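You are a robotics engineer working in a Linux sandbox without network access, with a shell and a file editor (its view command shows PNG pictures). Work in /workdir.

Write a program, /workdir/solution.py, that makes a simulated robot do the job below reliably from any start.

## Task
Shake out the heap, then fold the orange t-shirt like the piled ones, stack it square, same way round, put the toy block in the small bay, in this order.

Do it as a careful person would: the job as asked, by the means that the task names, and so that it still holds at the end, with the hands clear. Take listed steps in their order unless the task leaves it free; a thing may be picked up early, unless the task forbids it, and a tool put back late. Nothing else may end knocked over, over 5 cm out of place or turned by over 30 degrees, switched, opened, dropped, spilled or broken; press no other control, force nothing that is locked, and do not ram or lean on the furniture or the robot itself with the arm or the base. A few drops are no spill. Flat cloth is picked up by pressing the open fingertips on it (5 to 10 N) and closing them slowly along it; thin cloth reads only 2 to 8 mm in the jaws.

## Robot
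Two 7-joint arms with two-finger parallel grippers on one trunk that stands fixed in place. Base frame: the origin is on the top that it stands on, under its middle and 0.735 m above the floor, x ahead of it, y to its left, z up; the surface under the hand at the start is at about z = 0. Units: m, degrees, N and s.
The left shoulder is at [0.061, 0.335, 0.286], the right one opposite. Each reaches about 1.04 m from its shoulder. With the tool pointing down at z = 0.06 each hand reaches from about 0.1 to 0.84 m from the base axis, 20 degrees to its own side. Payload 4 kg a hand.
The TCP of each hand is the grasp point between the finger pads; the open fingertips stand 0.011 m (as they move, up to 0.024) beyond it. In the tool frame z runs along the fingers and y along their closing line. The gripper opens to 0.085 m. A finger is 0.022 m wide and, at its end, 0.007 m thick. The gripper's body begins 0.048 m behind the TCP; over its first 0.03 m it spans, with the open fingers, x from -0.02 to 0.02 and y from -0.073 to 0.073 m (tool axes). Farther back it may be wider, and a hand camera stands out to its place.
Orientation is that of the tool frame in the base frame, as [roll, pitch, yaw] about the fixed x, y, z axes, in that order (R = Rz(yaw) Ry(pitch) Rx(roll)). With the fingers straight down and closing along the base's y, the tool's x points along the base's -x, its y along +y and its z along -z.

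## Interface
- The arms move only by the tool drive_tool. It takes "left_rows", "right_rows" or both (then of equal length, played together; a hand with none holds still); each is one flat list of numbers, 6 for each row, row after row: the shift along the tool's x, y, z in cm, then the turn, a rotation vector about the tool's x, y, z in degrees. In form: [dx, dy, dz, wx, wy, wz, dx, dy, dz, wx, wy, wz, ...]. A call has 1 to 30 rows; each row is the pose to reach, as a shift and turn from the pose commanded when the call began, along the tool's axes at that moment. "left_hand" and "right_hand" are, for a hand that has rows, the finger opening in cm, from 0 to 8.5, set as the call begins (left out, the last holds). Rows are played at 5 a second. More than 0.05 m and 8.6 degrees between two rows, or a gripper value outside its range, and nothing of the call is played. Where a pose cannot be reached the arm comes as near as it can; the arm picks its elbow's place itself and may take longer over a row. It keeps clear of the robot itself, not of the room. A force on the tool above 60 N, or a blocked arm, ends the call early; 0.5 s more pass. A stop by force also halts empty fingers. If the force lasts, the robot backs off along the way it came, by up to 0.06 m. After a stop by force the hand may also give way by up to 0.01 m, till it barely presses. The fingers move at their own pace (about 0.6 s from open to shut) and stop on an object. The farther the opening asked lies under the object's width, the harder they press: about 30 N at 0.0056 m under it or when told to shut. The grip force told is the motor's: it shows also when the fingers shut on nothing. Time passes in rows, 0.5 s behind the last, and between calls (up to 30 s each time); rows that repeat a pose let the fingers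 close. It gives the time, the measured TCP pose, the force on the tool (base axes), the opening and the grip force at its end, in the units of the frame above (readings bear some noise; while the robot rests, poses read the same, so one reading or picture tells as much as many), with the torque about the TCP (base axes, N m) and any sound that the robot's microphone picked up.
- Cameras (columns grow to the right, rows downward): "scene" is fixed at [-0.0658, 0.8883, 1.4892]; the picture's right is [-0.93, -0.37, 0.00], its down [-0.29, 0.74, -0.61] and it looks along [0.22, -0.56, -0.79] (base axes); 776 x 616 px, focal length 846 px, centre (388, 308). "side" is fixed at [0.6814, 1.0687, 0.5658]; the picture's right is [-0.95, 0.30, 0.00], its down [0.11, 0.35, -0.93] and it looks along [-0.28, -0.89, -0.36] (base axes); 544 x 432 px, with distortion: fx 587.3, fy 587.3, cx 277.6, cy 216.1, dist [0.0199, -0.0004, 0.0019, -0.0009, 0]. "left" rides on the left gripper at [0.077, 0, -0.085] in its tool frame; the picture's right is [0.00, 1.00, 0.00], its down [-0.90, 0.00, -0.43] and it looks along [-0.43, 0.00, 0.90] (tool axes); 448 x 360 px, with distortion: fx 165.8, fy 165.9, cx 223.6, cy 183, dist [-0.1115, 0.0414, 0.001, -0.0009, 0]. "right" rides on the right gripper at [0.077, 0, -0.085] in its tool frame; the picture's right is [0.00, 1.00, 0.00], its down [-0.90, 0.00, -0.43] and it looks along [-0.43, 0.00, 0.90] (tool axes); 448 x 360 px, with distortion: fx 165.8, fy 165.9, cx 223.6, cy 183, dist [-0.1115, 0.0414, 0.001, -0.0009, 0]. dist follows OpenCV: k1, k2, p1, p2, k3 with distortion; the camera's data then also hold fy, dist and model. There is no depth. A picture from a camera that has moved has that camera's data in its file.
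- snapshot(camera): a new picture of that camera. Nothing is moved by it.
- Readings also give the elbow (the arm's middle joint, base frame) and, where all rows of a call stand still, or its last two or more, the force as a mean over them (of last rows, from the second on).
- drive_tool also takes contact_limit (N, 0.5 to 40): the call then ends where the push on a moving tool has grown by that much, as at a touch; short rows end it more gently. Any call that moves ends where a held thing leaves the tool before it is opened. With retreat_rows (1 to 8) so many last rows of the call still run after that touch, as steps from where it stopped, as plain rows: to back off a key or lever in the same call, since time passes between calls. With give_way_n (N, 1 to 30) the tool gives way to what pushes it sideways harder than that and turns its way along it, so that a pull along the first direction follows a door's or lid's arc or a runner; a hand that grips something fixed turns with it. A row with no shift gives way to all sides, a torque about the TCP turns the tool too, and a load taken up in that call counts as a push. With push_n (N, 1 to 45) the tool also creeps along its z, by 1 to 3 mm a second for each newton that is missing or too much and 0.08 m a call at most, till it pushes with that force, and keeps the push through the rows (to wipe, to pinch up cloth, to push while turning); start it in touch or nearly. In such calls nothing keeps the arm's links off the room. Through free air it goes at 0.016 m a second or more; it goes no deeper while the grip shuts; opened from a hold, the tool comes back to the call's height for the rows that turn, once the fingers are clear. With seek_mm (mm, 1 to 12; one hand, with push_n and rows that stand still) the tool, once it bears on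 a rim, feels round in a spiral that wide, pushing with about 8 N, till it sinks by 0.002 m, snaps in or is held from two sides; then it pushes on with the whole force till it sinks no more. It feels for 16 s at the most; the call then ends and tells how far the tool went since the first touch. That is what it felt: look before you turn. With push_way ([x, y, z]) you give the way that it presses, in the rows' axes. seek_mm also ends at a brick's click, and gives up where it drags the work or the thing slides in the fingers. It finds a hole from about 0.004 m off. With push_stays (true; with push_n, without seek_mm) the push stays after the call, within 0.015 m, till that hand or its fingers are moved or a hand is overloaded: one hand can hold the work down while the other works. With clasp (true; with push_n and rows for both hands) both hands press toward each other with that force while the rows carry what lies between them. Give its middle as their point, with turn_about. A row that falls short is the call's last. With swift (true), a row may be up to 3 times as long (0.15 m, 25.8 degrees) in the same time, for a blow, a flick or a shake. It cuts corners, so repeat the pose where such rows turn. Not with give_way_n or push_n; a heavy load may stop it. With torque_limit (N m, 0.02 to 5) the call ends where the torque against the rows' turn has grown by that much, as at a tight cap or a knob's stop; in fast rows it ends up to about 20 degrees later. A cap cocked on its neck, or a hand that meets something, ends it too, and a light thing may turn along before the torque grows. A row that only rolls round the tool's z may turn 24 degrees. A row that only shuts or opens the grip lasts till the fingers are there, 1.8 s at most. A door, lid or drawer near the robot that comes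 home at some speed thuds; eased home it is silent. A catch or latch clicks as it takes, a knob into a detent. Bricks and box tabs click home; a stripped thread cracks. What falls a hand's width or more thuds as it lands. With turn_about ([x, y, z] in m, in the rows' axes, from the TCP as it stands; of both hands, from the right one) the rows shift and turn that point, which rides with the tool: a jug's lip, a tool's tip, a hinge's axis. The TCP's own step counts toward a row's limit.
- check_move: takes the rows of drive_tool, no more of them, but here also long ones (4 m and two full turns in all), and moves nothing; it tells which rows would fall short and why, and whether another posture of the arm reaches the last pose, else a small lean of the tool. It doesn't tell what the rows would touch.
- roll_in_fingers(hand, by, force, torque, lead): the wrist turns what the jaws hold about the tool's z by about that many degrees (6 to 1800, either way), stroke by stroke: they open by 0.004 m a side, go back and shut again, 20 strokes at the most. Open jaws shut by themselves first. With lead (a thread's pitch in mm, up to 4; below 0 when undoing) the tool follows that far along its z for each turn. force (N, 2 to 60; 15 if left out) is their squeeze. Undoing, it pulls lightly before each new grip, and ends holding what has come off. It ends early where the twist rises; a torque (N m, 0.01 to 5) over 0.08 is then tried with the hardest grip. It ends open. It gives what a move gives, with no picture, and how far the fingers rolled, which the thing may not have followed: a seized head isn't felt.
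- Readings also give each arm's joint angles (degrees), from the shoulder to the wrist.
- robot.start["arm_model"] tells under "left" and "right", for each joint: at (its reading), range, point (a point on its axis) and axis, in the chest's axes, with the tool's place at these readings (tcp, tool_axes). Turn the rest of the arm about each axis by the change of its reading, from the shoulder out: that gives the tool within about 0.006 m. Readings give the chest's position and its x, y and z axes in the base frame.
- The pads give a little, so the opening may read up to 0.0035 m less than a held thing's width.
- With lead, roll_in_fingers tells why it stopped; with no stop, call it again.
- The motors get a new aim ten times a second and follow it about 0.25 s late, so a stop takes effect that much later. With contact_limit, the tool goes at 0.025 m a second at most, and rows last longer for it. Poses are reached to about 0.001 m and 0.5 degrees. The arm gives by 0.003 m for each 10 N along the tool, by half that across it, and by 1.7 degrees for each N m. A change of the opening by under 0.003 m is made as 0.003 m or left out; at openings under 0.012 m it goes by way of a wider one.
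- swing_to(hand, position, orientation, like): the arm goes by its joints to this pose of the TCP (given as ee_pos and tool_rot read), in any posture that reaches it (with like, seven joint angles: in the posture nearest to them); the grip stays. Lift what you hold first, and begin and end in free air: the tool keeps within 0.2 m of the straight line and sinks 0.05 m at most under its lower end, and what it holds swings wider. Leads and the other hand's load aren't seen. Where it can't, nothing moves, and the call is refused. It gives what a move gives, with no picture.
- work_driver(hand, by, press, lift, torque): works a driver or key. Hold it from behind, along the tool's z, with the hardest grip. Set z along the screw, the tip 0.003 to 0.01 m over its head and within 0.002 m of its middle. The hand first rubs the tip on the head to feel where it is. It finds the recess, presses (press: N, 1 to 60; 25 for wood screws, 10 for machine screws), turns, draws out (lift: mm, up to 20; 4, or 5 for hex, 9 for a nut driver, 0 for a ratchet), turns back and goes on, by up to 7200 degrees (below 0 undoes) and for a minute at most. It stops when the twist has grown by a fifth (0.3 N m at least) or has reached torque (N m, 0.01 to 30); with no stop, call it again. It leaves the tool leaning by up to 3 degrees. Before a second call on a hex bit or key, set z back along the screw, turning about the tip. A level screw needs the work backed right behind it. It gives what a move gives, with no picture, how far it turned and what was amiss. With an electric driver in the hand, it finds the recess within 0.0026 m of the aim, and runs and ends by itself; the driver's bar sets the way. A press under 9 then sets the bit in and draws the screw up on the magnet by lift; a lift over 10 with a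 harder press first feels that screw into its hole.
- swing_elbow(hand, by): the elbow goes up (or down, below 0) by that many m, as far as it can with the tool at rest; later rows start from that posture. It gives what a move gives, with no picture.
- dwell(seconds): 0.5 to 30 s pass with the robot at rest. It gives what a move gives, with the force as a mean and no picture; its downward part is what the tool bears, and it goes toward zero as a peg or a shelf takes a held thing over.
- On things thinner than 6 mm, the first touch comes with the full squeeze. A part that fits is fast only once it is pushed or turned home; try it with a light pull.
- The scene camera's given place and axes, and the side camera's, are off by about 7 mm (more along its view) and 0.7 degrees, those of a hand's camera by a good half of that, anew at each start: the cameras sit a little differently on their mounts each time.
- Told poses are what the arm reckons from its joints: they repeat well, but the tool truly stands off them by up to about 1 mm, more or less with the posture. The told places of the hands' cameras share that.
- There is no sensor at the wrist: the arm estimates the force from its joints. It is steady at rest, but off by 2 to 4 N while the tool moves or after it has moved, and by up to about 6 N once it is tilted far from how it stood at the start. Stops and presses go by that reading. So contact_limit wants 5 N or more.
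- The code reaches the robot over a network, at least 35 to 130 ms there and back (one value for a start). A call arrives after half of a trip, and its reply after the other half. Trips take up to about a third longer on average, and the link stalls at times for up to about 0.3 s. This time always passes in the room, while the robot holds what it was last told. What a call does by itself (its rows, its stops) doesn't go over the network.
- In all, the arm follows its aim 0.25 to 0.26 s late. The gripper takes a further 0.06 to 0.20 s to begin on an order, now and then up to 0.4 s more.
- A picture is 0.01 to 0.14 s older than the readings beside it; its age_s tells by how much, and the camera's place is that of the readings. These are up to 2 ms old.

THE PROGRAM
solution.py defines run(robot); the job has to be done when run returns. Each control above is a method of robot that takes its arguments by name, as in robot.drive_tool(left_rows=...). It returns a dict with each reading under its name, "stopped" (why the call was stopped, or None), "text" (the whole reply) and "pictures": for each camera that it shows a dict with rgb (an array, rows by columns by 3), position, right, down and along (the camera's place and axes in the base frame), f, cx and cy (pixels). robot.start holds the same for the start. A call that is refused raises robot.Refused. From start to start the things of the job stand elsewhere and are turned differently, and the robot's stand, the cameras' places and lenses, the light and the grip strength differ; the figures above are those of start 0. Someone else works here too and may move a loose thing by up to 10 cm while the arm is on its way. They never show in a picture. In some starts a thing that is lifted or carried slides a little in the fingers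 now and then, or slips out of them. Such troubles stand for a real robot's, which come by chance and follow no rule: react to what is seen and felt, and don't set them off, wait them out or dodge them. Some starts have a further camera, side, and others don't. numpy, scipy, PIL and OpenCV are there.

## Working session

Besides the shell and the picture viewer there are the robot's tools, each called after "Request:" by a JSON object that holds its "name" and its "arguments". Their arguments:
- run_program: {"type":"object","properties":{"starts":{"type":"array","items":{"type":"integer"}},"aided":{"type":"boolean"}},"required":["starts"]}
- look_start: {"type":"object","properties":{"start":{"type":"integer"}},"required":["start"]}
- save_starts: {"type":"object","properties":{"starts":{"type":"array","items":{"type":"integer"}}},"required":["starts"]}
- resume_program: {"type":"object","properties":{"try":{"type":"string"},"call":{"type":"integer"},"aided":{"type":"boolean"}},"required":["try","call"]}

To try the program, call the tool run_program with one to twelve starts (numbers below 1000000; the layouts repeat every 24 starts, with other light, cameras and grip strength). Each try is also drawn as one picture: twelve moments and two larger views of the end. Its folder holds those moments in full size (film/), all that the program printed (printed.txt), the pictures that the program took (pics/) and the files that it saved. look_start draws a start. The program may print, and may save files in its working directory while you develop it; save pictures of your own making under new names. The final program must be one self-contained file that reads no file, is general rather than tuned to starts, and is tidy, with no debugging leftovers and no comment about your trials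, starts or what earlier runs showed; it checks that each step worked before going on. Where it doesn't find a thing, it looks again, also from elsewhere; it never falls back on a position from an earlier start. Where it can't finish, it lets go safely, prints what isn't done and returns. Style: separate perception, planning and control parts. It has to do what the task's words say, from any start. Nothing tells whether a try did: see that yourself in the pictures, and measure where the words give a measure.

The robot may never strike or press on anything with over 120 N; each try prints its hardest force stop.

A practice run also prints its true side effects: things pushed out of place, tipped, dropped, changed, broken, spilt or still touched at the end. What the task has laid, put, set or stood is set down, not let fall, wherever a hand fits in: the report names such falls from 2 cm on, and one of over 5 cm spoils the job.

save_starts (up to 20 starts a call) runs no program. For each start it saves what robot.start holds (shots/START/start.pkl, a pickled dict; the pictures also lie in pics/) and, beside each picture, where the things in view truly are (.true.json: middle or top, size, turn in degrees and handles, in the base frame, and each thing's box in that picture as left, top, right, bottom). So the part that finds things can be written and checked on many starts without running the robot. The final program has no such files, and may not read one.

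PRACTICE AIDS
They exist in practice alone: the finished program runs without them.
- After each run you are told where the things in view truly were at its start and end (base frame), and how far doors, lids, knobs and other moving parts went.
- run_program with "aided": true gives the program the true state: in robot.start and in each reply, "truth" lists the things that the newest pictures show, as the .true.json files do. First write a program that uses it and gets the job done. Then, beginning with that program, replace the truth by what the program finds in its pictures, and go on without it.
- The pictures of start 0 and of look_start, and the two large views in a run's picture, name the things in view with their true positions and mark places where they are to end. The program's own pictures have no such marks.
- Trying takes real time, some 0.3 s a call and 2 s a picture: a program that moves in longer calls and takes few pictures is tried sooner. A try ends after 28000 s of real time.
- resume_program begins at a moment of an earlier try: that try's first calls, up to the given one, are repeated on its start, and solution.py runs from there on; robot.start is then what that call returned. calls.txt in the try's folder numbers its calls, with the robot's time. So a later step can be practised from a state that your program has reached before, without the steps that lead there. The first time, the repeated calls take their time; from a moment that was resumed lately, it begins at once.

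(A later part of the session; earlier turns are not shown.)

```bash
cd /workdir; cat src/c_plan.py
```

```text
# ---------------------------------------------------------------- planning

# A pose is (x, y, z, heading, lean x, lean y): the lowest point of the shut fingertips, the side
# that the hand's camera is on, and how far the fingers point off the vertical in x and y.
SHOULDER = {"left": np.array([0.061, 0.335, 0.286]), "right": np.array([0.061, -0.335, 0.286])}
UPPER_ARM, FOREARM, WRIST_TO_TIP, TCP_TO_TIP = 0.4208, 0.3143, 0.3335, 0.024
HAND_BALLS = np.array([(0, 0, -0.01, 0.022), (0, 0, -0.048, 0.028), (0, 0.043, -0.085, 0.022), (0, -0.043, -0.085, 0.022),
                       (0, 0, -0.105, 0.05), (0, 0, -0.165, 0.045), (0, 0, -0.225, 0.045), (0, 0, -0.28, 0.047),
                       (0.085, 0, -0.122, 0.028), (0.06, 0, -0.185, 0.04), (0, 0, -WRIST_TO_TIP, 0.058)])
RADII = np.r_[HAND_BALLS[:, 3], 0.045, 0.045, 0.045, 0.06, 0.047, 0.047, 0.047, 0.047]
BERTH = (RADII + 0.015 * (np.arange(len(RADII)) >= len(HAND_BALLS) - 1)).astype(np.float32)
SWAY = 0.035 * np.r_[np.zeros(len(HAND_BALLS)), 0.25, 0.5, 0.75, 1, 0.8, 0.6, 0.4, 0.2]
STAND_BALLS = np.array([(0, 0, 0.03, 0.06), (0, 0.04, 0.08, 0.05), (0, -0.04, 0.08, 0.05)]
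                       + [(0, 0, z, 0.035) for z in np.arange(0.15, 0.8, 0.07)]
                       + [(0.061, y, z, 0.065) for y in (0.335, -0.335) for z in (0.03, 0.11, 0.2, 0.29)])
SHELF_DEPTH, SHELF_UNDERSIDE, POLE_RADIUS = 0.185, 0.42, 0.06
BLOCK_GRIP, BLOCK_HOVER, BAY_FLOOR, BAY_INSET = 0.016, 0.13, 0.005, 0.041
LOOKOUTS = ((0.4, 0.05), (0.33, 0.3), (0.36, -0.18), (0.25, 0.12))
LEANS = np.array(list(itertools.product(range(-60, 61, 10), repeat=2)), float)
LEANS = LEANS[np.linalg.norm(LEANS, axis=1) <= 66]

Way = namedtuple("Way", "place z heading lean firm", defaults=((0, 0), (0, 0)))
Way.__doc__ = "A pose to pass, the lean it would like, and how firm that wish is across and along the closing line."
Beat = namedtuple("Beat", "ways grip pace hands", defaults=(None, 0.045, HANDS))
Beat.__doc__ = "Ways by hand, the finger opening set as it begins, the length of a row, and the hands at work."
SWIFT, FEEL, PRESS = 0.14, 0.008, -0.002
LEVEL, RIGID, MOST_STRAIN = (0, 40), (200, 200), 80
HANGING, HANG_WIDTH = {"left": 70, "right": -90}, 0.45


def tool_axes(poses):
    flat = poses.reshape(-1, 6)
    yaw = np.radians(flat[:, 3])
    upright = np.zeros((len(flat), 3, 3))
    upright[:, 0, 0], upright[:, 1, 0] = np.cos(yaw), np.sin(yaw)
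    upright[:, 0, 1], upright[:, 1, 1], upright[:, 2, 2] = np.sin(yaw), -np.cos(yaw), -1
    lean = Rotation.from_rotvec(np.c_[flat[:, 5], -flat[:, 4], np.zeros(len(flat))], degrees=True)
    return (lean.as_matrix() @ upright).reshape(poses.shape[:-1] + (3, 3))


def fingertip(poses, axes):
    lift = 0.011 * abs(axes[..., 2, 0]) + 0.004 * abs(axes[..., 2, 1])
    return poses[..., :3] + lift[..., None] * (0, 0, 1)


def normalised(vectors):
    return vectors / np.maximum(np.linalg.norm(vectors, axis=-1, keepdims=True), 1e-9)


def elbow_up_joints(hand, tcp, axes):
    """The arm's seven joint angles for a pose of its tool, with the elbow as high as it goes."""
    reach = tcp - (WRIST_TO_TIP - TCP_TO_TIP) * axes[:, 2] - SHOULDER[hand]
    span = min(np.linalg.norm(reach), UPPER_ARM + FOREARM - 1e-3)
    slope, inner, elbow = np.degrees(np.arccos([
        normalised(reach)[2], (UPPER_ARM ** 2 + span ** 2 - FOREARM ** 2) / (2 * UPPER_ARM * span),
        (span ** 2 - UPPER_ARM ** 2 - FOREARM ** 2) / (2 * UPPER_ARM * FOREARM)]))
    forearm = Rotation.from_euler("ZY", [heading_of(reach), slope - inner + elbow], degrees=True)
    roll, pitch, spin = (forearm.inv() * Rotation.from_matrix(axes)).as_euler("ZYZ", degrees=True)
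    if abs(roll) > 90:
        roll, pitch, spin = wrap(roll + 180), -pitch, spin + 180
    side = SIDE[hand]
    return np.array([-side * heading_of(reach), slope - inner, 0, elbow, side * roll, pitch, wrap(side * spin + 180)])


def gaps(balls, radii, others, other_radii):
    """The least distance between two sets of balls."""
    squares = ((balls ** 2).sum(-1)[..., :, None] + (others ** 2).sum(-1)[..., None, :]
               - 2 * balls @ np.swapaxes(others, -1, -2))
    return (np.sqrt(np.maximum(squares, 0)) - (radii[:, None] + other_radii)).min((-1, -2))


def penalty(shortfall):
    return (np.maximum(shortfall, 0) / 0.005) ** 2


class Room:
    """What the arms keep clear of: the back wall with its shelf, the side wall, the stand and loose things."""

    def __init__(self, wall, reached):
        self.wall, self.things = wall, {}
        self.side_wall = wall.local(SHOULDER["right"])[1] - 0.09
        self.widen(reached, 0.1)

    def widen(self, points, spare):
        """The side wall is at least this far beyond things that stand in the room."""
        self.side_wall = min(self.side_wall, self.wall.local(points)[..., 1].min() - spare)

    def note(self, name, box, height):
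        """Fill a thing of this height with balls."""
        counts = [max(1, round(size / 0.06)) for size in (box.length, box.width)]
        self.things[name] = [(*box.at((i + 0.5) / counts[0] * box.length - box.length / 2,
                                      (k + 0.5) / counts[1] * box.width - box.width / 2), height - 0.028, 0.035)
                             for i in range(counts[0]) for k in range(counts[1])]

    def forget(self, *names):
        self.things = {name: balls for name, balls in self.things.items() if name not in names}

    def posture(self, hand, poses):
        """The balls that fill the arm in these poses, elbow up, and how hard each pose is to take."""
        axes = tool_axes(poses)
        grip = fingertip(poses, axes)[..., None, :] + HAND_BALLS[:, :3] @ np.swapaxes(axes, -1, -2)
        shoulder, wrist = SHOULDER[hand], grip[..., -1, :]
        span = np.linalg.norm(wrist - shoulder, axis=-1)
        toward = normalised(wrist - shoulder)
        held = np.clip(span, 0.243, UPPER_ARM + FOREARM - 1e-3)[..., None]
        along = (UPPER_ARM ** 2 - FOREARM ** 2 + held ** 2) / (2 * held)
        across = normalised(np.cross((0, 0, 1), toward))
        elbow = shoulder + along * toward + np.sqrt(UPPER_ARM ** 2 - along ** 2) * np.cross(toward, across)
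        links = [wrist + (elbow - wrist) * t for t in (0.25, 0.5, 0.75, 1)]
        links += [elbow + (shoulder - elbow) * t for t in (0.2, 0.4, 0.6, 0.8)]
        balls = np.concatenate([grip, np.stack(links, -2)], -2).astype(np.float32)

        forearm = normalised(wrist - elbow)
        bend = np.degrees(np.arccos(np.clip((forearm * axes[..., 2]).sum(-1), -1, 1)))
        hinge = np.cross(forearm, axes[..., 2])
        forward = (hinge * across).sum(-1)
        hinge = hinge * np.sign(forward)[..., None] + 0.1 * across
        roll = np.degrees(np.arctan2(abs((hinge * axes[..., 0]).sum(-1)), -(hinge * axes[..., 1]).sum(-1)))
        bearing = np.degrees(np.arctan2(toward[..., 1], toward[..., 0]))
        overhead = ((elbow - shoulder) * np.cross(across, (0, 0, 1))).sum(-1)
        strain = (penalty(span - 0.712) + penalty(0.275 - span) + penalty((bend - 108) / 500)
                  + penalty((roll - 160) / 2000) + penalty((abs(poses[..., 3] - bearing) - 170) / 2000)
                  + penalty((0.05 - overhead) / 15) + penalty((15 - bend) / 1000) + penalty(-forward / 17))

        ahead, left = np.moveaxis(self.wall.local(balls), -1, 0)
        ahead, height = ahead + abs(across[..., :2] @ self.wall.axes[0])[..., None] * SWAY, balls[..., 2]
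        shelf = np.hypot(np.maximum(-SHELF_DEPTH - ahead, 0), np.maximum(SHELF_UNDERSIDE - height, 0))
        strain += 2 * penalty((0.015 + RADII - shelf).max(-1)) + penalty((ahead + RADII + 0.035).max(-1))
        strain += 2 * penalty((self.side_wall + RADII - left).max(-1))
        strain += penalty((0.015 + RADII - height)[..., 2:].max(-1))
        strain += penalty((POLE_RADIUS + RADII - np.linalg.norm(balls[..., :2], axis=-1))[..., len(HAND_BALLS):].max(-1))
        fixed = np.vstack([STAND_BALLS, *self.things.values()]).astype(np.float32)
        count = len(HAND_BALLS)
        return balls, strain + penalty(0.012 - gaps(balls[..., :count, :], RADII[:count], fixed[:, :3], fixed[:, 3]))


def cheapest_chain(costs, leans):
    """One lean for each way, so that their costs and the changes between them add up to the least."""
    total, back = costs[0], []
    for before, after, cost in zip(leans, leans[1:], costs[1:]):
        change = (before ** 2).sum(1)[:, None] + (after ** 2).sum(1) - 2 * before @ after.T
        steps = total[:, None] + change / 22 ** 2 + np.maximum(change - 28 ** 2, 0) / 10
        back.append(steps.argmin(0))
        total = steps.min(0) + cost
    chain = [total.argmin()]
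    for choice in reversed(back):
        chain.append(choice[chain[-1]])
    return np.array(chain[::-1]), total.min()


def choose_leans(room, ways, start=None):
    """Poses for both hands' lists of ways, with their cost and the worst strain on the way."""
    poses, balls, strain, wish = {}, {}, {}, {}
    for hand in HANDS:
        wanted = np.array([(*way.place, way.z, way.heading, *way.lean) for way in ways[hand]])
        poses[hand] = np.repeat(wanted[:, None], len(LEANS), 1)
        poses[hand][..., 4:] += LEANS @ np.array([Frame((0, 0), way.heading).axes for way in ways[hand]])
        balls[hand], strain[hand] = room.posture(hand, poses[hand])
        wish[hand] = (LEANS ** 2).sum(1) / 35 ** 2 + np.array([way.firm for way in ways[hand]]) @ (LEANS.T / 10) ** 2
        if start:
            wish[hand][0] += ((poses[hand][0, :, 4:] - start[hand][4:]) ** 2).sum(1) / 22 ** 2
    every, results = np.arange(len(ways["left"])), []
    for first, second in (HANDS, HANDS[::-1]):
        chain = {first: cheapest_chain(strain[first] + wish[first], poses[first][..., 4:])[0]}
        own = {}
        for hand, other in ((second, first), (first, second), (second, first)):
            near = penalty(0.02 - gaps(balls[hand], BERTH, balls[other][every, chain[other]][:, None], BERTH))
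            chain[hand], total = cheapest_chain(strain[hand] + wish[hand] + near, poses[hand][..., 4:])
            meeting = near[every, chain[hand]]
            own[hand] = total - meeting.sum()
        worst = (meeting + sum(strain[hand][every, chain[hand]] for hand in HANDS)).max()
        results.append((sum(own.values()) + meeting.sum(), worst,
                        {hand: poses[hand][every, chain[hand]] for hand in HANDS}))
        if meeting.sum() == 0:
            break
    return min(results, key=lambda result: result[0])


def subdivided(beats, start):
    """The beats, cut so short that the arms are clear between them if they are clear at each."""
    last = {hand: Way(pose[:2], pose[2], pose[3], pose[4:]) for hand, pose in start.items()}
    for beat in beats:
        ways, hands = {**last, **beat.ways}, tuple(beat.ways)
        ends = {hand: [np.r_[way.place, way.z, way.heading, way.lean] for way in (last[hand], ways[hand])]
                for hand in HANDS}
        length = max(max(np.linalg.norm((b - a)[:3]) / 0.09, abs(b - a)[3] / 40) for a, b in ends.values())
        count = 1 if beat.pace == SWIFT else max(1, math.ceil(length))
        for k in range(1, count):
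            between = {hand: a + (b - a) * k / count for hand, (a, b) in ends.items()}
            yield Beat({hand: Way(p[:2], p[2], p[3], p[4:], min(last[hand].firm, ways[hand].firm))
                        for hand, p in between.items()}, beat.grip if k == 1 else None, beat.pace, hands)
        yield Beat(ways, beat.grip if count == 1 else None, beat.pace, hands)
        last = ways


def plan_motions(room, choices, start, equals):
    """Of several lists of beats, those that are clear, the best first, with a pose in the place of each way.

    The choices come in groups of so many equals, and each group is a makeshift for the one before it.
    """
    results = []
    for rank, beats in enumerate(choices):
        beats = list(subdivided(beats, start))
        cost, worst, poses = choose_leans(room, {hand: [beat.ways[hand] for beat in beats] for hand in HANDS}, start)
        motion = [beat._replace(ways={hand: poses[hand][k] for hand in HANDS}) for k, beat in enumerate(beats)]
        results.append((cost + 2 * (rank % equals) + 25 * (rank // equals) ** 2, worst, motion))
    results.sort(key=lambda result: result[0])
    return [motion for _, worst, motion in results if worst < min(results[0][1] + 15, MOST_STRAIN)]


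def both(make, grip=None, pace=0.045):
    """A beat whose ways differ only by the side, +1 for the left hand and -1 for the right."""
    return Beat({hand: make(SIDE[hand]) for hand in HANDS}, grip, pace)


def pinch(ways, opening, hover=0.07):
    """Come down on the cloth with open fingers and shut them."""
    def above(rise):
        return {hand: way._replace(z=way.z + rise, firm=LEVEL if rise < 0.02 else (0, 0)) for hand, way in ways.items()}
    return [Beat(above(hover), opening), Beat(above(0.025)), Beat(above(0.007)), Beat(above(0)), Beat(above(0), 0)]


def overview(middle, heading):
    """Both cameras over a place, each on its own side."""
    return [[both(lambda s: Way(frame.at(0, s * 0.115), height, frame.heading + 90 * s, -8 * s * frame.axes[1]), 0.02)]
            for height in (0.33, 0.28) for frame in (Frame(middle, heading), Frame(middle, 0.4 * heading))]


def camera_over(hand, place, heading, height):
    """One camera straight above a place, with its hand to one side or the other."""
    return [[Beat({hand: Way(place - 0.077 * unit(turn), height, turn, firm=(3, 0))}, 0.02)]
            for turn in (heading + 90 * SIDE[hand], heading - 90 * SIDE[hand])]


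def shake_out(corners, laid):
    """Take the heap by its sleeves, stretch and shake it, and draw it out on the table, chest down."""
    across = heading_of(corners["left"] - corners["right"]) + 2
    outward = unit(across - 47)
    ways = {"left": Way(Frame(corners["left"], across).at(-0.008, -0.015), PRESS, across - 41, -15 * outward),
            "right": Way(Frame(corners["right"], across).at(0.007, -0.022), PRESS, across - 114, 20 * unit(across - 114))}
    beside = {hand: way._replace(place=way.place + 0.03 * SIDE[hand] * outward) for hand, way in ways.items()}
    beats = [Beat({hand: way._replace(z=0.14) for hand, way in beside.items()}),
             Beat({hand: way._replace(z=0.065) for hand, way in beside.items()})]
    beats += pinch(ways, 0.038, hover=0.045)
    beats.append(Beat({hand: way._replace(z=0.05) for hand, way in ways.items()}))
    return beats + hang_and_lay(laid)


def shake_again(sleeves, laid, tray):
    """Take a shirt that lies badly by its cuffs, or farther in where the tray is near, and shake and lay it anew."""
    ways, half = {}, HANG_WIDTH / 2
    for hand in HANDS:
        cuff = Frame(sleeves.tips[hand], sleeves.frame.heading)
        inset = min((0, 0.015, 0.03, 0.045), key=lambda inset: tray.contains(cuff.at(0.008, -SIDE[hand] * inset), 0.025))
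        ways[hand] = Way(cuff.at(0.008, -SIDE[hand] * (0.014 + inset)), PRESS, cuff.heading + HANGING[hand])
        half -= inset / 2
    return pinch(ways, 0.05) + [Beat({hand: way._replace(z=0.05) for hand, way in ways.items()})] + hang_and_lay(laid, half)


def hang_and_lay(laid, taut=HANG_WIDTH / 2):
    frame = Frame(laid.at(-0.125, 0.03), laid.heading + 4)

    def held(ahead, z, lean, half=taut, grip=None, pace=0.045):
        return Beat({hand: Way(frame.at(ahead, SIDE[hand] * half), z, frame.heading + HANGING[hand], lean * frame.axes[0])
                     for hand in HANDS}, grip, pace)
    shake = [(-0.03, 0.43), (-0.1, 0.35), (-0.03, 0.43), (-0.08, 0.36), (0.0, 0.35),
             (0.06, 0.335), (0.11, 0.32), (0.14, 0.305), (0.14, 0.305)]
    return ([held(0.0, 0.18, 15, half=0.17), held(-0.07, 0.38, 15)]
            + [held(ahead, z, 20, pace=SWIFT) for ahead, z in shake]
            + [held(-0.12, 0.036, 5), held(-0.16, 0.011, 0), held(-0.16, 0.012, 0, grip=0.04), held(-0.16, 0.013, 0),
               held(-0.16, 0.010, 0, half=taut + 0.04), held(-0.16, 0.07, 0, half=taut + 0.04)])


def arc(start, end, z_start, z_end, rise, count=6):
    """Places and heights on a half ellipse."""
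    turns = np.linspace(0, math.pi, count + 1)[1:]
    return [(start + (end - start) * (1 - math.cos(turn)) / 2,
             z_start + (z_end - z_start) * turn / math.pi + rise * math.sin(turn)) for turn in turns]


def turn_over(grips, ends, headings, press, land, rise, stroke, tilt=0, end_lean=15, opening=0.035):
    """Pinch an edge with both hands, swing it over to the ends, and stroke it flat while letting go."""
    onward = normalised(sum(ends[hand] - grips[hand] for hand in HANDS))
    beats = pinch({hand: Way(grips[hand], press, headings[hand], tilt * onward) for hand in HANDS}, opening)
    paths = {hand: arc(grips[hand], ends[hand], press + 0.006, land, rise[hand]) for hand in HANDS}
    for k, lean in enumerate(np.linspace(tilt + 5, -end_lean, 6)):
        beats.append(Beat({hand: Way(*paths[hand][k], headings[hand], lean * onward) for hand in HANDS}))
    for k, (length, lift) in enumerate(stroke):
        beats.append(Beat({hand: Way(ends[hand] + length * onward, land + lift, headings[hand], -end_lean * onward,
                                     (0, 0.5 if lift < 0.02 else 0)) for hand in HANDS}, 0.02 if k == 0 else None, 0.03))
    return beats


FOLD_WIDTH, DRAWN, SHOULDER_LINE = 0.165, 0.045, 0.384
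SHIRT_RIM = ((0.02, 0), (0.02, 0.08), (0.02, 0.16), (-0.07, 0.18), (-0.14, 0.16), (-0.21, 0.2), (-0.3, 0.25),
             (-0.355, 0.255), (-0.42, 0.16), (-0.465, 0.115), (-0.475, 0.06), (-0.46, 0))
HANDS_RIM = ((-0.22, 0.27), (-0.26, 0.28), (-0.3, 0.3), (-0.265, -0.26))
STROKE = ((0, 0), (0.002, 0), (0.026, 0.004), (0.036, 0.05))
TUNE = dict(flap=(0.006, 0, 0.016, 0.028), drawn=0.045, creases={1: (0.093, 0.080), -1: (0.091, 0.067)}, side_slack=0.016,
            side_stroke=((0, 0), (0.002, 0), (0.015, 0.014), (0.02, 0.05)), half_over=0.006,
            carry_land=0.010, carry_lean=15, carry_stroke=((0, 0), (0.002, 0), (0.02, 0.012), (0.03, 0.05)))


def crosswise(heading):
    """The hands' headings with which their fingers close along a heading, or nearly so, the best first."""
    eased = "left" if heading > 0 else "right"
    return [{hand: heading + SIDE[hand] * (90 - ease * (hand == eased)) for hand in HANDS} for ease in (0, 20, 40)]


def open_collar(shirt, seams):
    """Turn back the shoulders, which lie folded over onto the shirt's back, and draw the shirt smooth."""
    press, tilt, inset, opening = TUNE["flap"]
    grips = {hand: seams[hand] - inset * shirt.axes[0] for hand in HANDS}
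    ends = {hand: shirt.at(inset - SHOULDER_LINE - TUNE["drawn"], SHOULDER_GRIP * SIDE[hand]) for hand in HANDS}
    rise = {hand: 0.3 * np.linalg.norm(ends[hand] - grips[hand]) for hand in HANDS}
    return [turn_over(grips, ends, headings, press, 0.005, rise, STROKE, tilt, 10, opening) for headings in crosswise(shirt.heading)]


def close_collar(sleeves):
    """Fold the shoulders over onto the back, so that they hang on that side when the cuffs are lifted."""
    places = {hand: (sleeves.back(SHOULDER_GRIP * SIDE[hand]), SHOULDER_GRIP * SIDE[hand]) for hand in HANDS}
    grips = {hand: sleeves.frame.at(ahead + 0.009, left) for hand, (ahead, left) in places.items()}
    ends = {hand: sleeves.frame.at(0.08, left) for hand, (_, left) in places.items()}
    return [turn_over(grips, ends, headings, PRESS, 0.01, dict.fromkeys(HANDS, 0.06), STROKE)
            for headings in crosswise(sleeves.frame.heading)]


def in_turns(beats, first, second, aside):
    """The same turning over, but the second hand waits with its cloth lifted till the first is done and aside."""
    together, rest = beats[:7], beats[7:]
    return (together + [beat._replace(ways={first: beat.ways[first]}) for beat in rest] + [Beat({first: aside})]
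            + [beat._replace(ways={second: beat.ways[second]}) for beat in rest])


def fold_side(shirt, sign, hem, waist, cuff):
    """Fold one side with its sleeve over the back. Either hand may take the hem; where the arms would meet
    they take turns, and a cuff that lies too near something is taken farther in."""
    start, end = (shirt.at(ahead, waist + sign * (kept - BODY_WIDTH / 2)) for ahead, kept in zip((0, -0.33), TUNE["creases"][sign]))
    crease = Frame(start, heading_of(start - end))

    def beats(inset, taking_turns, hands, turn):
        def by_hand(pair):
            return dict(zip(hands, pair))
        corners = crease.local([shirt.at(-0.022, hem), shirt.at(cuff[0], cuff[1] - sign * inset)])
        grips = [crease.at(ahead, left - sign * 0.004) for ahead, left in corners]
        ends = [crease.at(ahead, sign * min(TUNE["side_slack"] - sign * left, sign * left)) for ahead, left in corners]
        plan = turn_over(by_hand(grips), by_hand(ends), by_hand((shirt.heading, shirt.heading + turn)),
                         PRESS, 0.009, by_hand(0.62 * abs(corners[:, 1])), TUNE["side_stroke"], end_lean=20)
        aside = Way(shirt.at(-0.25, 0.35 * SIDE[hands[0]]), 0.2, shirt.heading)
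        return in_turns(plan, *hands, aside) if taking_turns else plan
    return [beats(*manner, hands, turn) for manner in ((0, False), (0, True), (0.045, False))
            for hands in (HANDS, HANDS[::-1]) for turn in (0, -25, 25)]


def fold_in_half(strip, shoulders):
    """Bring the shoulders of the strip over onto its hem."""
    grips = {hand: strip.at(ahead + 0.009, left) for hand, (ahead, left) in shoulders.items()}
    ends = {hand: strip.at(strip.length / 2 + TUNE["half_over"] - 0.016, left) for hand, (_, left) in shoulders.items()}
    return [turn_over(grips, ends, headings, PRESS + 0.001, 0.014, dict.fromkeys(HANDS, 0.14), STROKE, tilt=7)
            for headings in crosswise(strip.heading)]


def stack(packet, corners, pile, base):
    """Take the folded shirt by its fold, carry it hanging and draw it out on the pile."""
    hang, land = packet.length - 0.005, PILE_TOP + TUNE["carry_land"]
    goal = Frame(pile.at(0.002, 0.004), pile.heading)

    def beats(headings):
        def held(frame, ahead, z, lean, grip=None, pace=0.04, firm=(0, 0)):
            return Beat({hand: Way(frame.at(corners[hand][0] + 0.008 + ahead, corners[hand][1]), z,
                                   headings[hand] + wrap(frame.heading - packet.heading), lean * frame.axes[0], firm)
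                         for hand in HANDS}, grip, pace)
        plan = pinch(held(packet, 0, base + 0.003, 12).ways, 0.04)
        plan += [held(packet, 0.01, base + 0.04, 8), held(packet, 0.3 * hang, base + 0.55 * hang, 5),
                 held(packet, 0.7 * hang, base + hang, 0), held(packet, 0.7 * hang, PILE_TOP + hang + 0.04, 0),
                 held(goal, hang + 0.02, PILE_TOP + hang + 0.04, -10), held(goal, hang + 0.03, PILE_TOP + hang - 0.01, -10)]
        plan += [held(goal, ahead * hang, land + up * hang, TUNE["carry_lean"] * (1 - up), pace=0.03, firm=(0, 0.5 * (up < 0.2)))
                 for ahead, up in ((0.9, 0.8), (0.6, 0.62), (0.35, 0.38), (0.14, 0.16), (0.04, 0.04))]
        return plan + [held(goal, 0.012 - length, land + lift, TUNE["carry_lean"], 0.025 if k == 0 else None, 0.03,
                            (0, 1 if lift < 0.02 else 0)) for k, (length, lift) in enumerate(TUNE["carry_stroke"])]
    return [beats(headings) for headings in crosswise(packet.heading)]


def bearing(hand, place):
    return heading_of(place - SHOULDER[hand][:2])


def short_of(place, heading, lean, distance):
    """The place and height that lie this far back along a leaning hand."""
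    return place - distance * math.sin(math.radians(lean)) * unit(heading), distance * math.cos(math.radians(lean))


def block_hold(room, hand, places):
    """The cost, lean and headings of the easiest hold on the block that suits its start and its goal."""
    holds = []
    for lean in (0, -12, 12, -24, 24, -36, 36):
        cost, headings = (lean / 20) ** 2, []
        for place, approach in zip(places, (BLOCK_HOVER, 0)):
            turns = wrap(place.heading - bearing(hand, place.origin) + np.arange(0, 360, 90))
            poses = np.array([[(*point, BLOCK_GRIP + z, heading, *lean * unit(heading)) for point, z in (
                (place.origin, 0), (place.origin, 0.06), short_of(place.origin, heading, lean, approach))]
                for heading in turns + bearing(hand, place.origin)])
            costs = room.posture(hand, poses)[1].sum(1) + (turns / 120) ** 2
            cost += costs.min()
            headings.append(poses[costs.argmin(), 0, 3])
        holds.append((cost, lean, headings))
    return min(holds)


def move_block(hand, block, route, floor, lean, headings):
    """Stand over the block, pick it up, carry it low along a route and set it down on a floor at its end."""
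    def held(place, z, heading, grip=None, pace=0.04, firm=RIGID):
        return Beat({hand: Way(place, BLOCK_GRIP + z, heading, lean * unit(heading), firm)}, grip, pace)
    first, last = headings
    return ([held(*short_of(block.origin, first, lean, BLOCK_HOVER), first, 0.075),
             held(*short_of(block.origin, first, lean, 0.05), first),
             held(block.origin, 0, first, pace=FEEL), held(block.origin, 0, first, 0), held(block.origin, 0.025, first),
             held(block.origin, 0.04, first, firm=(0, 0))]
            + [held(place, 0.04, last, firm=(0, 0)) for place in route]
            + [held(route[-1], 0.035, last), held(route[-1], floor - 0.002, last, pace=FEEL),
               held(route[-1], floor, last, 0.054), held(route[-1], floor + 0.001, last), held(route[-1], 0.07, last)])


def with_other_aside(room, hand, choices):
    """The same motions of one hand, after the other has gone to one of the places where it can wait."""
    other = HANDS[hand == "left"]
    across = max(room.wall.local(SHOULDER[other])[1] + 0.2 * SIDE[other], room.side_wall + 0.08)
    return [[Beat({other: Way(room.wall.at(ahead, across), 0.26, room.wall.heading)})] + beats
            for ahead in (-0.42, -0.3) for beats in choices]


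def key_cost(room, choices):
    """The cost of the easiest of these motions, judged by a few of its beats."""
    costs = []
    for beats in choices:
        keys = [beat for k, beat in enumerate(beats[:0:-1]) if beat.grip is not None or k % 2 == 0][::-1]
        costs.append(choose_leans(room, {hand: [beat.ways[hand] for beat in keys] for hand in HANDS})[0])
    return min(costs)


def choose_work_place(room, clearance):
    """Where to lay the shirt: on bare table, and where the two arms get through every fold with ease."""
    rim = np.array([(ahead, s * left) for s in (1, -1) for ahead, left in SHIRT_RIM] + list(HANDS_RIM))
    inside = np.array([(ahead, left) for ahead in np.arange(-0.42, 0, 0.04) for left in np.arange(-0.24, 0.25, 0.04)
                       if abs(left) < np.interp(-ahead, *(np.array(SHIRT_RIM[2:-1]) * (-1, 1)).T)])

    def crowding(laid):
        outer, inner = (clearance[TABLE_GRID.index(laid.origin + points @ laid.axes)] for points in (rim, inside))
        return (np.maximum(0.04 - outer, 0) ** 2).sum() / 0.006 ** 2 + 100 * ((outer == 0).sum() + (inner < 0.008).sum())

    def effort(laid):
        shirt = Frame(laid.at(-DRAWN), laid.heading)
        strip, packet = (Box(shirt.at(middle), shirt.heading, length, FOLD_WIDTH) for middle, length in ((-0.2, 0.4), (-0.09, 0.2)))
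        seams = {hand: laid.at(-0.195, 0.02 + SHOULDER_GRIP * SIDE[hand]) for hand in HANDS}
        steps = [[hang_and_lay(laid)], open_collar(laid, seams),
                 fold_in_half(strip, {hand: (-0.2, 0.06 * SIDE[hand]) for hand in HANDS}),
                 [beats[:8] for beats in stack(packet, {hand: (-0.1, 0.064 * SIDE[hand]) for hand in HANDS}, packet, 0)]]
        steps += [fold_side(shirt, sign, sign * BODY_WIDTH / 2, sign * BODY_WIDTH / 2, (-0.315, sign * 0.245))[:6:3] for sign in (1, -1)]
        return crowding(laid) + sum(key_cost(room, choices) for choices in steps)

    def shirt_at(place):
        return Frame(Frame(place[:2], place[2]).at(0.21), place[2])
    places = np.array(list(itertools.product(np.arange(0.28, 0.57, 0.02), np.arange(-0.2, 0.45, 0.02), range(-30, 61, 6))))
    crowded = np.array([crowding(shirt_at(place)) for place in places])
    tried = []
    for k in np.argsort(crowded + np.abs(places - (0.44, 0, 20)) @ (10, 3, 0.02)):
        if len(tried) == 30:
            break
        if all(np.linalg.norm((places[k] - place) / (0.05, 0.06, 14)) > 1 for _, place in tried):
            tried.append((effort(shirt_at(places[k])), places[k]))
    cost, place = min(tried, key=lambda item: item[0])
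    for step in np.vstack([np.diag((0.02, 0.025, 6)), -np.diag((0.02, 0.025, 6))] * 2):
        cost, place = min((cost, place), (effort(shirt_at(place + step)), place + step), key=lambda item: item[0])
    return shirt_at(place)
```

```bash
cd /workdir; cat src/d_ctl.py src/e_job.py
```

```text
# ----------------------------------------------------------------- control

def distance(places, axes, place, axis):
    """How far poses lie from one pose, with ten degrees counting as 12 mm."""
    turns = Rotation.from_matrix(axis.T @ axes).magnitude()
    return np.hypot(np.linalg.norm(places - place, axis=1), 0.07 * turns)


class Arms:
    """Plays planned motions on the robot and keeps its latest readings."""

    ROWS_A_CALL, SPARE_CALLS = 10, 8
    FIRM_HOLD, THICKEST_CLOTH, DRIFT = 0.0014, 0.014, 0.05

    def __init__(self, robot):
        self.robot, self.reading = robot, robot.start
        self.pose, self.aim, self.holding = {}, {}, ()
        for hand in HANDS:
            heading = bearing(hand, self.measured(hand)[0][:2]) - SIDE[hand] * self.joints(hand)[6]
            self.pose[hand] = np.array([0, 0, 0, heading, 0, 0])
        self.adopt_measured()
        self.offsets = {hand: mount_offset(View(robot.start["pictures"][hand], self.opening(hand)), *self.measured(hand))
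                        for hand in HANDS}

    def measured(self, hand):
        return (np.array(self.reading[hand + "_ee_pos"], float),
                Rotation.from_euler("xyz", self.reading[hand + "_tool_rot"], degrees=True).as_matrix())

    def joints(self, hand):
        return self.reading[hand + "_joint angles"]

    def opening(self, hand):
        return self.reading[hand + "_grip_width"]

    def view(self, camera, reply=None):
        picture = (reply or self.robot.snapshot(camera=camera))["pictures"][camera]
        return View(picture, self.opening(camera), self.offsets[camera]) if camera in HANDS else View(picture)

    def adopt_measured(self, hands=HANDS):
        """Go on from where the hands really are."""
        for hand in hands:
            tcp, axes = self.aim[hand] = self.measured(hand)
            lean = normalised(axes[:2, 2]) * math.degrees(math.acos(min(1, -axes[2, 2])))
            pose = np.r_[tcp + TCP_TO_TIP * axes[:, 2], self.pose[hand][3], lean]
            turn = tool_axes(pose).T @ axes
            pose[3] -= heading_of(turn[:2, 0])
            pose[2] -= fingertip(pose, axes)[2] - pose[2]
            self.pose[hand] = pose

    def raise_elbows(self, untangle=False):
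        """The plans count on the elbows being up; on their own they drift sideways, and a wrist may flip over."""
        for hand in HANDS:
            tcp, axes = self.aim[hand]
            usual = np.clip(elbow_up_joints(hand, tcp, axes), -172, 172)
            drift = Frame(SHOULDER[hand], -SIDE[hand] * usual[0]).local(self.reading[hand + "_elbow"])[1]
            tangled = abs(usual - self.joints(hand)).max() > 70
            if (untangle and tangled) or (abs(drift) > self.DRIFT and not tangled and self.pose[hand][2] > 0.035):
                with contextlib.suppress(self.robot.Refused):
                    self.reading = self.robot.swing_to(hand=hand, position=tcp.tolist(), like=usual.tolist(),
                                                       orientation=Rotation.from_matrix(axes).as_euler("xyz", degrees=True).tolist())
            elif abs(drift) > 2 * self.DRIFT and self.pose[hand][2] > 0.035:
                with contextlib.suppress(self.robot.Refused):
                    self.reading = self.robot.swing_elbow(hand=hand, by=0.2)
                    self.aim[hand] = self.measured(hand)

    def encode(self, rows):
        """Pairs of poses as the robot's rows, and as each tool's places and axes."""
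        arguments, aims = {}, {}
        for hand in HANDS:
            poses = np.array([row[hand] for row in rows])
            axes = tool_axes(poses)
            tcp = fingertip(poses, axes) - TCP_TO_TIP * axes[:, :, 2]
            origin, frame = self.aim[hand]
            turns = Rotation.from_matrix(frame.T @ axes).as_rotvec(degrees=True)
            arguments[hand + "_rows"] = np.c_[100 * (tcp - origin) @ frame, turns].round(4).ravel().tolist()
            aims[hand] = tcp, axes
        return arguments, aims

    def can_follow(self, motion):
        """Whether the robot, by its own reckoning, gets through a motion from where it stands."""
        keys = np.unique(np.linspace(0, len(motion) - 1, 30).round().astype(int))
        with contextlib.suppress(self.robot.Refused):
            return "short by" not in self.robot.check_move(**self.encode([motion[k].ways for k in keys])[0])["text"]
        return False

    def drive(self, rows, **options):
        """Pass these pairs of poses in one call. Returns how many lie behind: an arm may balk on the way."""
        arguments, aims = self.encode(rows)
        self.reading = self.robot.drive_tool(**arguments, **options)
        misses = np.max([distance(*aims[hand], *self.measured(hand)) for hand in HANDS], axis=0)
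        stopped, astray = self.reading["stopped"], misses[-1] > 0.016
        balked = not stopped and (astray or "short by" in self.reading["text"])
        last = misses.argmin() if balked else len(rows) - 1
        for hand in HANDS:
            self.pose[hand], self.aim[hand] = rows[last][hand], (aims[hand][0][last], aims[hand][1][last])
        if stopped or balked:
            self.adopt_measured()
        if (stopped and (astray or "contact_limit" not in options)) or misses[last] > 0.045:
            raise Setback(stopped or "a hand fell short of its path")
        return last + 1

    def rows(self, motion):
        """The beats, cut into rows that are short enough for the robot."""
        rows, last = [], self.pose
        for beat in motion:
            turn = 24 if beat.pace == SWIFT else 8
            changes = {hand: beat.ways[hand] - last[hand] for hand in HANDS}
            count = max(max(np.linalg.norm(change[:3]) / beat.pace, np.linalg.norm(change[3:]) * 1.15 / turn)
                        for change in changes.values())
            count = max(1, math.ceil(count - 1e-6))
            rows += [beat._replace(ways={hand: last[hand] + changes[hand] * (k + 1) / count for hand in HANDS})
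                     for k in range(count)]
            last = beat.ways
        return rows

    def follow(self, motion, flying, elbows_up, **options):
        """Go through beats of one manner in several calls, watching the elbows and what the hands hold."""
        most = 14 if "swift" in options else self.ROWS_A_CALL
        for _ in range(len(self.rows(motion)) // most + self.SPARE_CALLS):
            if elbows_up and not flying:
                self.raise_elbows()
            rows = self.rows(motion)
            count = math.ceil(len(rows) / math.ceil(len(rows) / most))
            motion = rows[self.drive([row.ways for row in rows[:count]], **options):]
            flying = "swift" in options
            if self.empty(self.holding):
                raise Setback("what was held has slipped out of the fingers")
            if self.reading["stopped"] or not motion:
                return
        raise Setback("an arm cannot follow its path")

    def set_grip(self, hands, opening, sink=0.0):
        row = {hand: self.pose[hand] - (0, 0, sink * (hand in hands), 0, 0, 0) for hand in HANDS}
        self.drive([row], **{hand + "_hand": 100 * opening for hand in hands})

    def empty(self, hands, least=0.0005):
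        return [hand for hand in hands if self.opening(hand) < least]

    def shut(self, hands, opening):
        """Shut the fingers; those that get too little for a firm hold try again a little lower."""
        self.set_grip(hands, 0)
        for _ in range(3):
            missed = self.empty(hands, self.FIRM_HOLD)
            if missed and opening < 0.06:
                self.set_grip(missed, opening, sink=-0.008)
                self.set_grip(missed, opening, sink=0.0095)
                self.set_grip(missed, 0)
        if self.empty(hands, self.FIRM_HOLD):
            raise Setback("the fingers got no firm hold")
        if opening < 0.06 and max(map(self.opening, hands)) > self.THICKEST_CLOTH:
            raise Setback("the fingers have caught something other than cloth")
        self.holding = hands

    def play(self, motion, elbows_up=True):
        """Go through the beats in runs of the same grip and manner, watching what the hands hold."""
        def manner(beat):
            return {"swift": True} if beat.pace == SWIFT else {"contact_limit": 8} if beat.pace == FEEL else {}
        runs, opening, flying, floor = [], 0, False, {}
        for beat in motion:
            if runs and beat.grip is None and runs[-1][0].grip != 0 and manner(beat) == manner(runs[-1][0]):
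                runs[-1].append(beat)
            else:
                runs.append([beat])
        for run in runs:
            options, hands = manner(run[0]), run[0].hands
            if run[0].grip == 0:
                self.shut(hands, opening)
                continue
            if run[0].grip:
                opening, self.holding = run[0].grip, [hand for hand in self.holding if hand not in hands]
                options.update({hand + "_hand": 100 * opening for hand in hands})
            for beat, (hand, height) in itertools.product(run, floor.items()):
                beat.ways[hand][2] = max(beat.ways[hand][2], height)
            self.follow(run, flying, elbows_up, **options)
            flying = "swift" in options
            floor = {hand: self.pose[hand][2] for hand in hands if self.reading["stopped"]}

    def let_go(self):
        """Set down whatever is still held, open the fingers and lift the hands clear."""
        def shift(heights, **beat):
            poses = {hand: np.r_[pose[:2], heights.get(hand, pose[2]), pose[3:]] for hand, pose in self.pose.items()}
            with contextlib.suppress(Setback, self.robot.Refused):
                self.play([Beat(poses, **beat)])
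        held, self.holding = [hand for hand in self.holding if not self.empty([hand])], ()
        if held:
            shift({hand: min(self.pose[hand][2], 0.1) for hand in held})
            shift({hand: min(self.pose[hand][2], BLOCK_GRIP) for hand in held}, pace=FEEL)
        shift({}, grip=max(0.03, *(min(self.opening(hand) + 0.015, 0.08) for hand in HANDS)))
        shift({hand: max(self.pose[hand][2], 0.12) for hand in HANDS})

# --------------------------------------------------------------------- job

class Job:
    """The steps in their order. Each has a check by eye and is repeated while the check fails."""

    def __init__(self, robot):
        self.arms, self.troubles = Arms(robot), (Setback, robot.Refused)
        self.cameras = list(robot.start["pictures"])
        self.first_views = [self.arms.view(camera, robot.start) for camera in self.cameras]
        self.room = self.views = self.laid = self.place = self.sleeves = self.shirt = self.folded = None
        self.pile = self.tray = self.block = None
        self.on_pile = self.in_bay = False

    def steps(self):
        return [("finding the things", self.is_surveyed, self.survey, 3),
                ("shaking out the shirt", self.is_spread, self.spread, 12),
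                ("folding its sides", self.is_narrow, self.fold_side, 5),
                ("folding it in half", self.is_halved, self.fold_in_half, 3),
                ("stacking it", self.is_stacked, self.stack, 3),
                ("putting the block in the small bay", self.is_tidy, self.put_block_away, 9)]

    def persist(self, check, act, tries):
        """Returns why the step is not done, or None."""
        reason = None
        for tries_left in range(tries, -1, -1):
            try:
                if check():
                    return None
                if tries_left:
                    reason = "it does not look right"
                    act()
            except self.troubles as trouble:
                reason, self.views = str(trouble), None
                self.arms.let_go()
        return reason

    def plan(self, choices, equals):
        motions = plan_motions(self.room, choices, self.arms.pose, equals)
        if not motions:
            raise Setback("the arms have no clear way")
        self.views = None
        return motions

    def move(self, choices):
        self.arms.play(self.plan(choices, len(choices))[0])

    def fold(self, choices, equals=1):
        """Play the first choice that the arms get through in one flow, without stops to raise the elbows."""
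        motions = self.plan(choices, equals)
        smooth = next(filter(self.arms.can_follow, motions), None)
        self.arms.play(smooth or motions[0], elbows_up=smooth is None)

    def look(self, frame):
        """Both hands' views from above a place; they stay good until something is moved."""
        if self.views is None:
            self.move(overview(frame.origin, frame.heading))
            self.arms.raise_elbows(untangle=True)
            self.views = {hand: self.arms.view(hand) for hand in HANDS}
        return self.views

    def look_closely(self, hand, frame, height, alone=False):
        choices = camera_over(hand, frame.origin, frame.heading, height)
        self.move(with_other_aside(self.room, hand, choices) if alone else choices)
        self.arms.raise_elbows(untangle=True)
        return self.arms.view(hand)

    def search(self, name, find, views=()):
        """Find a thing in these views, or else in new ones from other places over the table."""
        thing = find(views)
        for place in LOOKOUTS:
            if thing is None:
                with contextlib.suppress(Setback):
                    self.move(overview(np.array(place), self.room.wall.heading))
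                thing = find([self.arms.view(camera) for camera in self.cameras])
        return found(thing, name)

    def search_block(self, views=()):
        return self.search("block", lambda views: find_block(views, self.room.wall, self.tray), views)

    def over_shirt(self, views, heading):
        """The place from which to look down on the shirt, no nearer to the wall than the shelf allows."""
        ahead, left = self.room.wall.local(self.search("shirt", lambda views: spot(views, ORANGE, TABLE_GREY), views))
        return Frame(self.room.wall.at(min(ahead, -0.3), left), heading)

    def see_shirt(self, height):
        place = self.over_shirt(self.look(self.place).values(), self.place.heading)
        if np.linalg.norm(place.origin - self.place.origin) > 0.1:
            self.place, self.views = place, None
        return cloth_outline(self.look(self.place).values(), self.place.origin, height)

    def see_pile(self, views=()):
        place = None if self.pile is None else self.pile.origin
        for _ in range(3):
            if place is None:
                place = self.search("pile", lambda views: spot(views, TEAL, TRAY_WOOD), views)
            self.room.widen(place, 0.16)
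            view = self.look_closely("right", Frame(place, self.room.wall.heading), 0.3)
            pile, place, views = find_pile(view), None, [view]
            if pile:
                self.pile, self.tray = pile, find_tray(view, pile)
                self.room.widen(self.tray.corners(), 0.045)
                return view
        raise Setback("the pile is not in sight")

    def is_surveyed(self):
        return self.laid is not None

    def survey(self):
        self.arms.raise_elbows(untangle=True)
        views, right_hand = self.first_views, self.arms.pose["right"][:2]
        self.room = Room(find_back_wall(views) or Frame((0.75, 0), 0), right_hand)
        self.place = self.over_shirt(views, self.room.wall.heading)
        views = views + list(self.look(self.place).values())
        cloth = found(find_cloth(self.views.values(), TABLE_GRID, 0.005), "heap")
        self.room = Room(self.search("back wall", find_back_wall, views), right_hand)
        self.block = self.search_block(views)
        views.append(self.see_pile(views))
        self.room.note("block", self.block, BLOCK_SIZE)
        self.room.note("tray", self.tray, TRAY_RIM)
        self.room.note("pile", self.pile, PILE_TOP)
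        solids = [self.tray, self.block, Box((0, 0), 0, 0.14, 0.18)] + [Box(SHOULDER[hand], 0, 0.1, 0.1) for hand in HANDS]
        self.laid = choose_work_place(self.room, free_room([view for view in views if view.on_hand], cloth, solids))

    def is_spread(self):
        outline, self.shirt = self.see_shirt(0.004), None
        self.sleeves = Sleeves(outline, self.laid.heading)
        with contextlib.suppress(Setback):
            self.shirt = Spread(outline, self.laid.heading)
        if not (self.shirt and self.sleeves.apart and self.shirt.is_even(self.sleeves, 0.37)):
            return False
        self.place = Frame(self.shirt.frame.at(-0.21), self.shirt.frame.heading)
        return True

    def spread(self):
        """Do the next thing that the shirt needs to come to lie flat, by how it lies now."""
        if self.sleeves.apart and self.sleeves.shoulders_out:
            self.fold(close_collar(self.sleeves))
            self.sleeves, self.shirt = Sleeves(self.see_shirt(0.004), self.laid.heading), None
        seams = self.shirt and self.shirt.is_even(self.sleeves, 0.24) and find_seams(self.views, self.shirt.top)
        near, self.place = self.place.origin, Frame(self.laid.at(-0.19), self.laid.heading)
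        if not self.sleeves.apart:
            self.move([shake_out(find_sleeves(self.views, near, self.room.wall.heading), self.laid)])
        elif seams:
            self.fold(open_collar(self.shirt.frame, seams))
        else:
            self.move([shake_again(self.sleeves, self.laid, self.tray)])

    def unfolded_sides(self):
        return [sign for sign in (1, -1)
                if max(sign * self.shirt.cuff(sign)[1], sign * self.shirt.side(sign, -0.025)) > FOLD_WIDTH / 2 + 0.045]

    def is_narrow(self):
        self.shirt = Shape(self.see_shirt(0.006), self.shirt.frame)
        return not self.unfolded_sides()

    def fold_side(self):
        shirt, sign = self.shirt, self.unfolded_sides()[0]
        self.fold(fold_side(shirt.frame, sign, shirt.side(sign, -0.025), shirt.side(sign, -0.1), shirt.cuff(sign)), 6)

    def see_folded(self, outline, heading):
        self.folded = Shape(outline, fitted_box(outline, heading))
        return self.folded.frame

    def back_corners(self, inset):
        """Where to pinch the back end of the folded shirt, near its two sides."""
        sides = {hand: self.folded.side(SIDE[hand], 0.035 - self.folded.frame.length / 2) - SIDE[hand] * inset for hand in HANDS}
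        return {hand: (self.folded.back(left), left) for hand, left in sides.items()}

    def is_halved(self):
        return self.see_folded(self.see_shirt(0.012), self.place.heading).length < 0.26

    def fold_in_half(self):
        strip = self.folded.frame
        self.place = Frame(strip.at(0.1), strip.heading)
        self.fold(fold_in_half(strip, self.back_corners(0.017)))

    def is_stacked(self):
        if not self.on_pile:
            return False
        view = self.look_closely("right", self.pile, 0.3, alone=True)
        self.tray = find_tray(view, self.pile)
        packet = self.see_folded(cloth_outline([view], self.pile.origin, PILE_TOP + 0.012), self.pile.heading)
        return np.linalg.norm(packet.origin - self.pile.origin) < 0.022 and abs(wrap(packet.heading - self.pile.heading)) < 10

    def stack(self):
        if not (self.folded.frame.length < 0.26 if self.on_pile else self.is_halved()):
            raise Setback("the folded shirt has come undone")
        if not self.on_pile:
            self.see_pile()
        self.room.forget("pile")
        self.fold(stack(self.folded.frame, self.back_corners(0.024), self.pile, PILE_TOP * self.on_pile))
        self.on_pile = True
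        self.room.note("pile", self.pile, PILE_TOP + 0.025)

    def bay(self):
        return Frame(self.tray.at(self.tray.length / 2 - BAY_INSET), self.tray.heading)

    def is_tidy(self):
        if self.in_bay:
            self.in_bay = block_is_in(self.look_closely("right", self.bay(), 0.2, alone=True), self.bay())
        return self.in_bay

    def block_stays(self, view, leeway):
        """Whether the block is where it was thought to be; either way it is then known anew."""
        before, self.block = self.block, self.search_block([view])
        return np.linalg.norm(self.block.origin - before.origin) < leeway

    def put_block_away(self):
        self.room.forget("block", "tray")
        bay = self.bay()
        cost, hand = min((block_hold(self.room, hand, [self.block, bay])[0], hand) for hand in HANDS)
        side = np.sign(bay.local(self.block.origin)[1])
        target, route, floor = bay, [bay.at(0, 0.19 * side), bay.origin], BAY_FLOOR
        if cost > 12 and np.linalg.norm(self.block.origin - self.place.origin) > 0.1:
            target, route, floor = self.place, [self.place.origin], 0.0
            hand = min(HANDS, key=lambda hand: block_hold(self.room, hand, [self.block, target])[0])
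        above = Frame(self.block.origin, bearing(hand, self.block.origin))
        if not self.block_stays(self.look_closely(hand, above, 0.14, alone=True), 0.04):
            return
        for _ in range(2):
            beats = move_block(hand, self.block, route, floor, *block_hold(self.room, hand, [self.block, target])[1:])
            self.move(with_other_aside(self.room, hand, [beats[:1]]))
            if self.block_stays(self.arms.view(hand), 0.012):
                self.in_bay = target is bay
                self.move(with_other_aside(self.room, hand, [beats]))
                self.block = target
                return


def found(thing, name):
    if thing is None:
        raise Setback(f"the {name} is not in sight")
    return thing


def run(robot):
    job = Job(robot)
    steps = job.steps()
    for number, (name, check, act, tries) in enumerate(steps):
        reason = job.persist(check, act, tries)
        if reason:
            print(f"Stopped at {name}: {reason}. Not done:", "; ".join(step[0] for step in steps[number:]))
            return
    print("The shirt is folded and stacked, and the block is in the small bay.")
```

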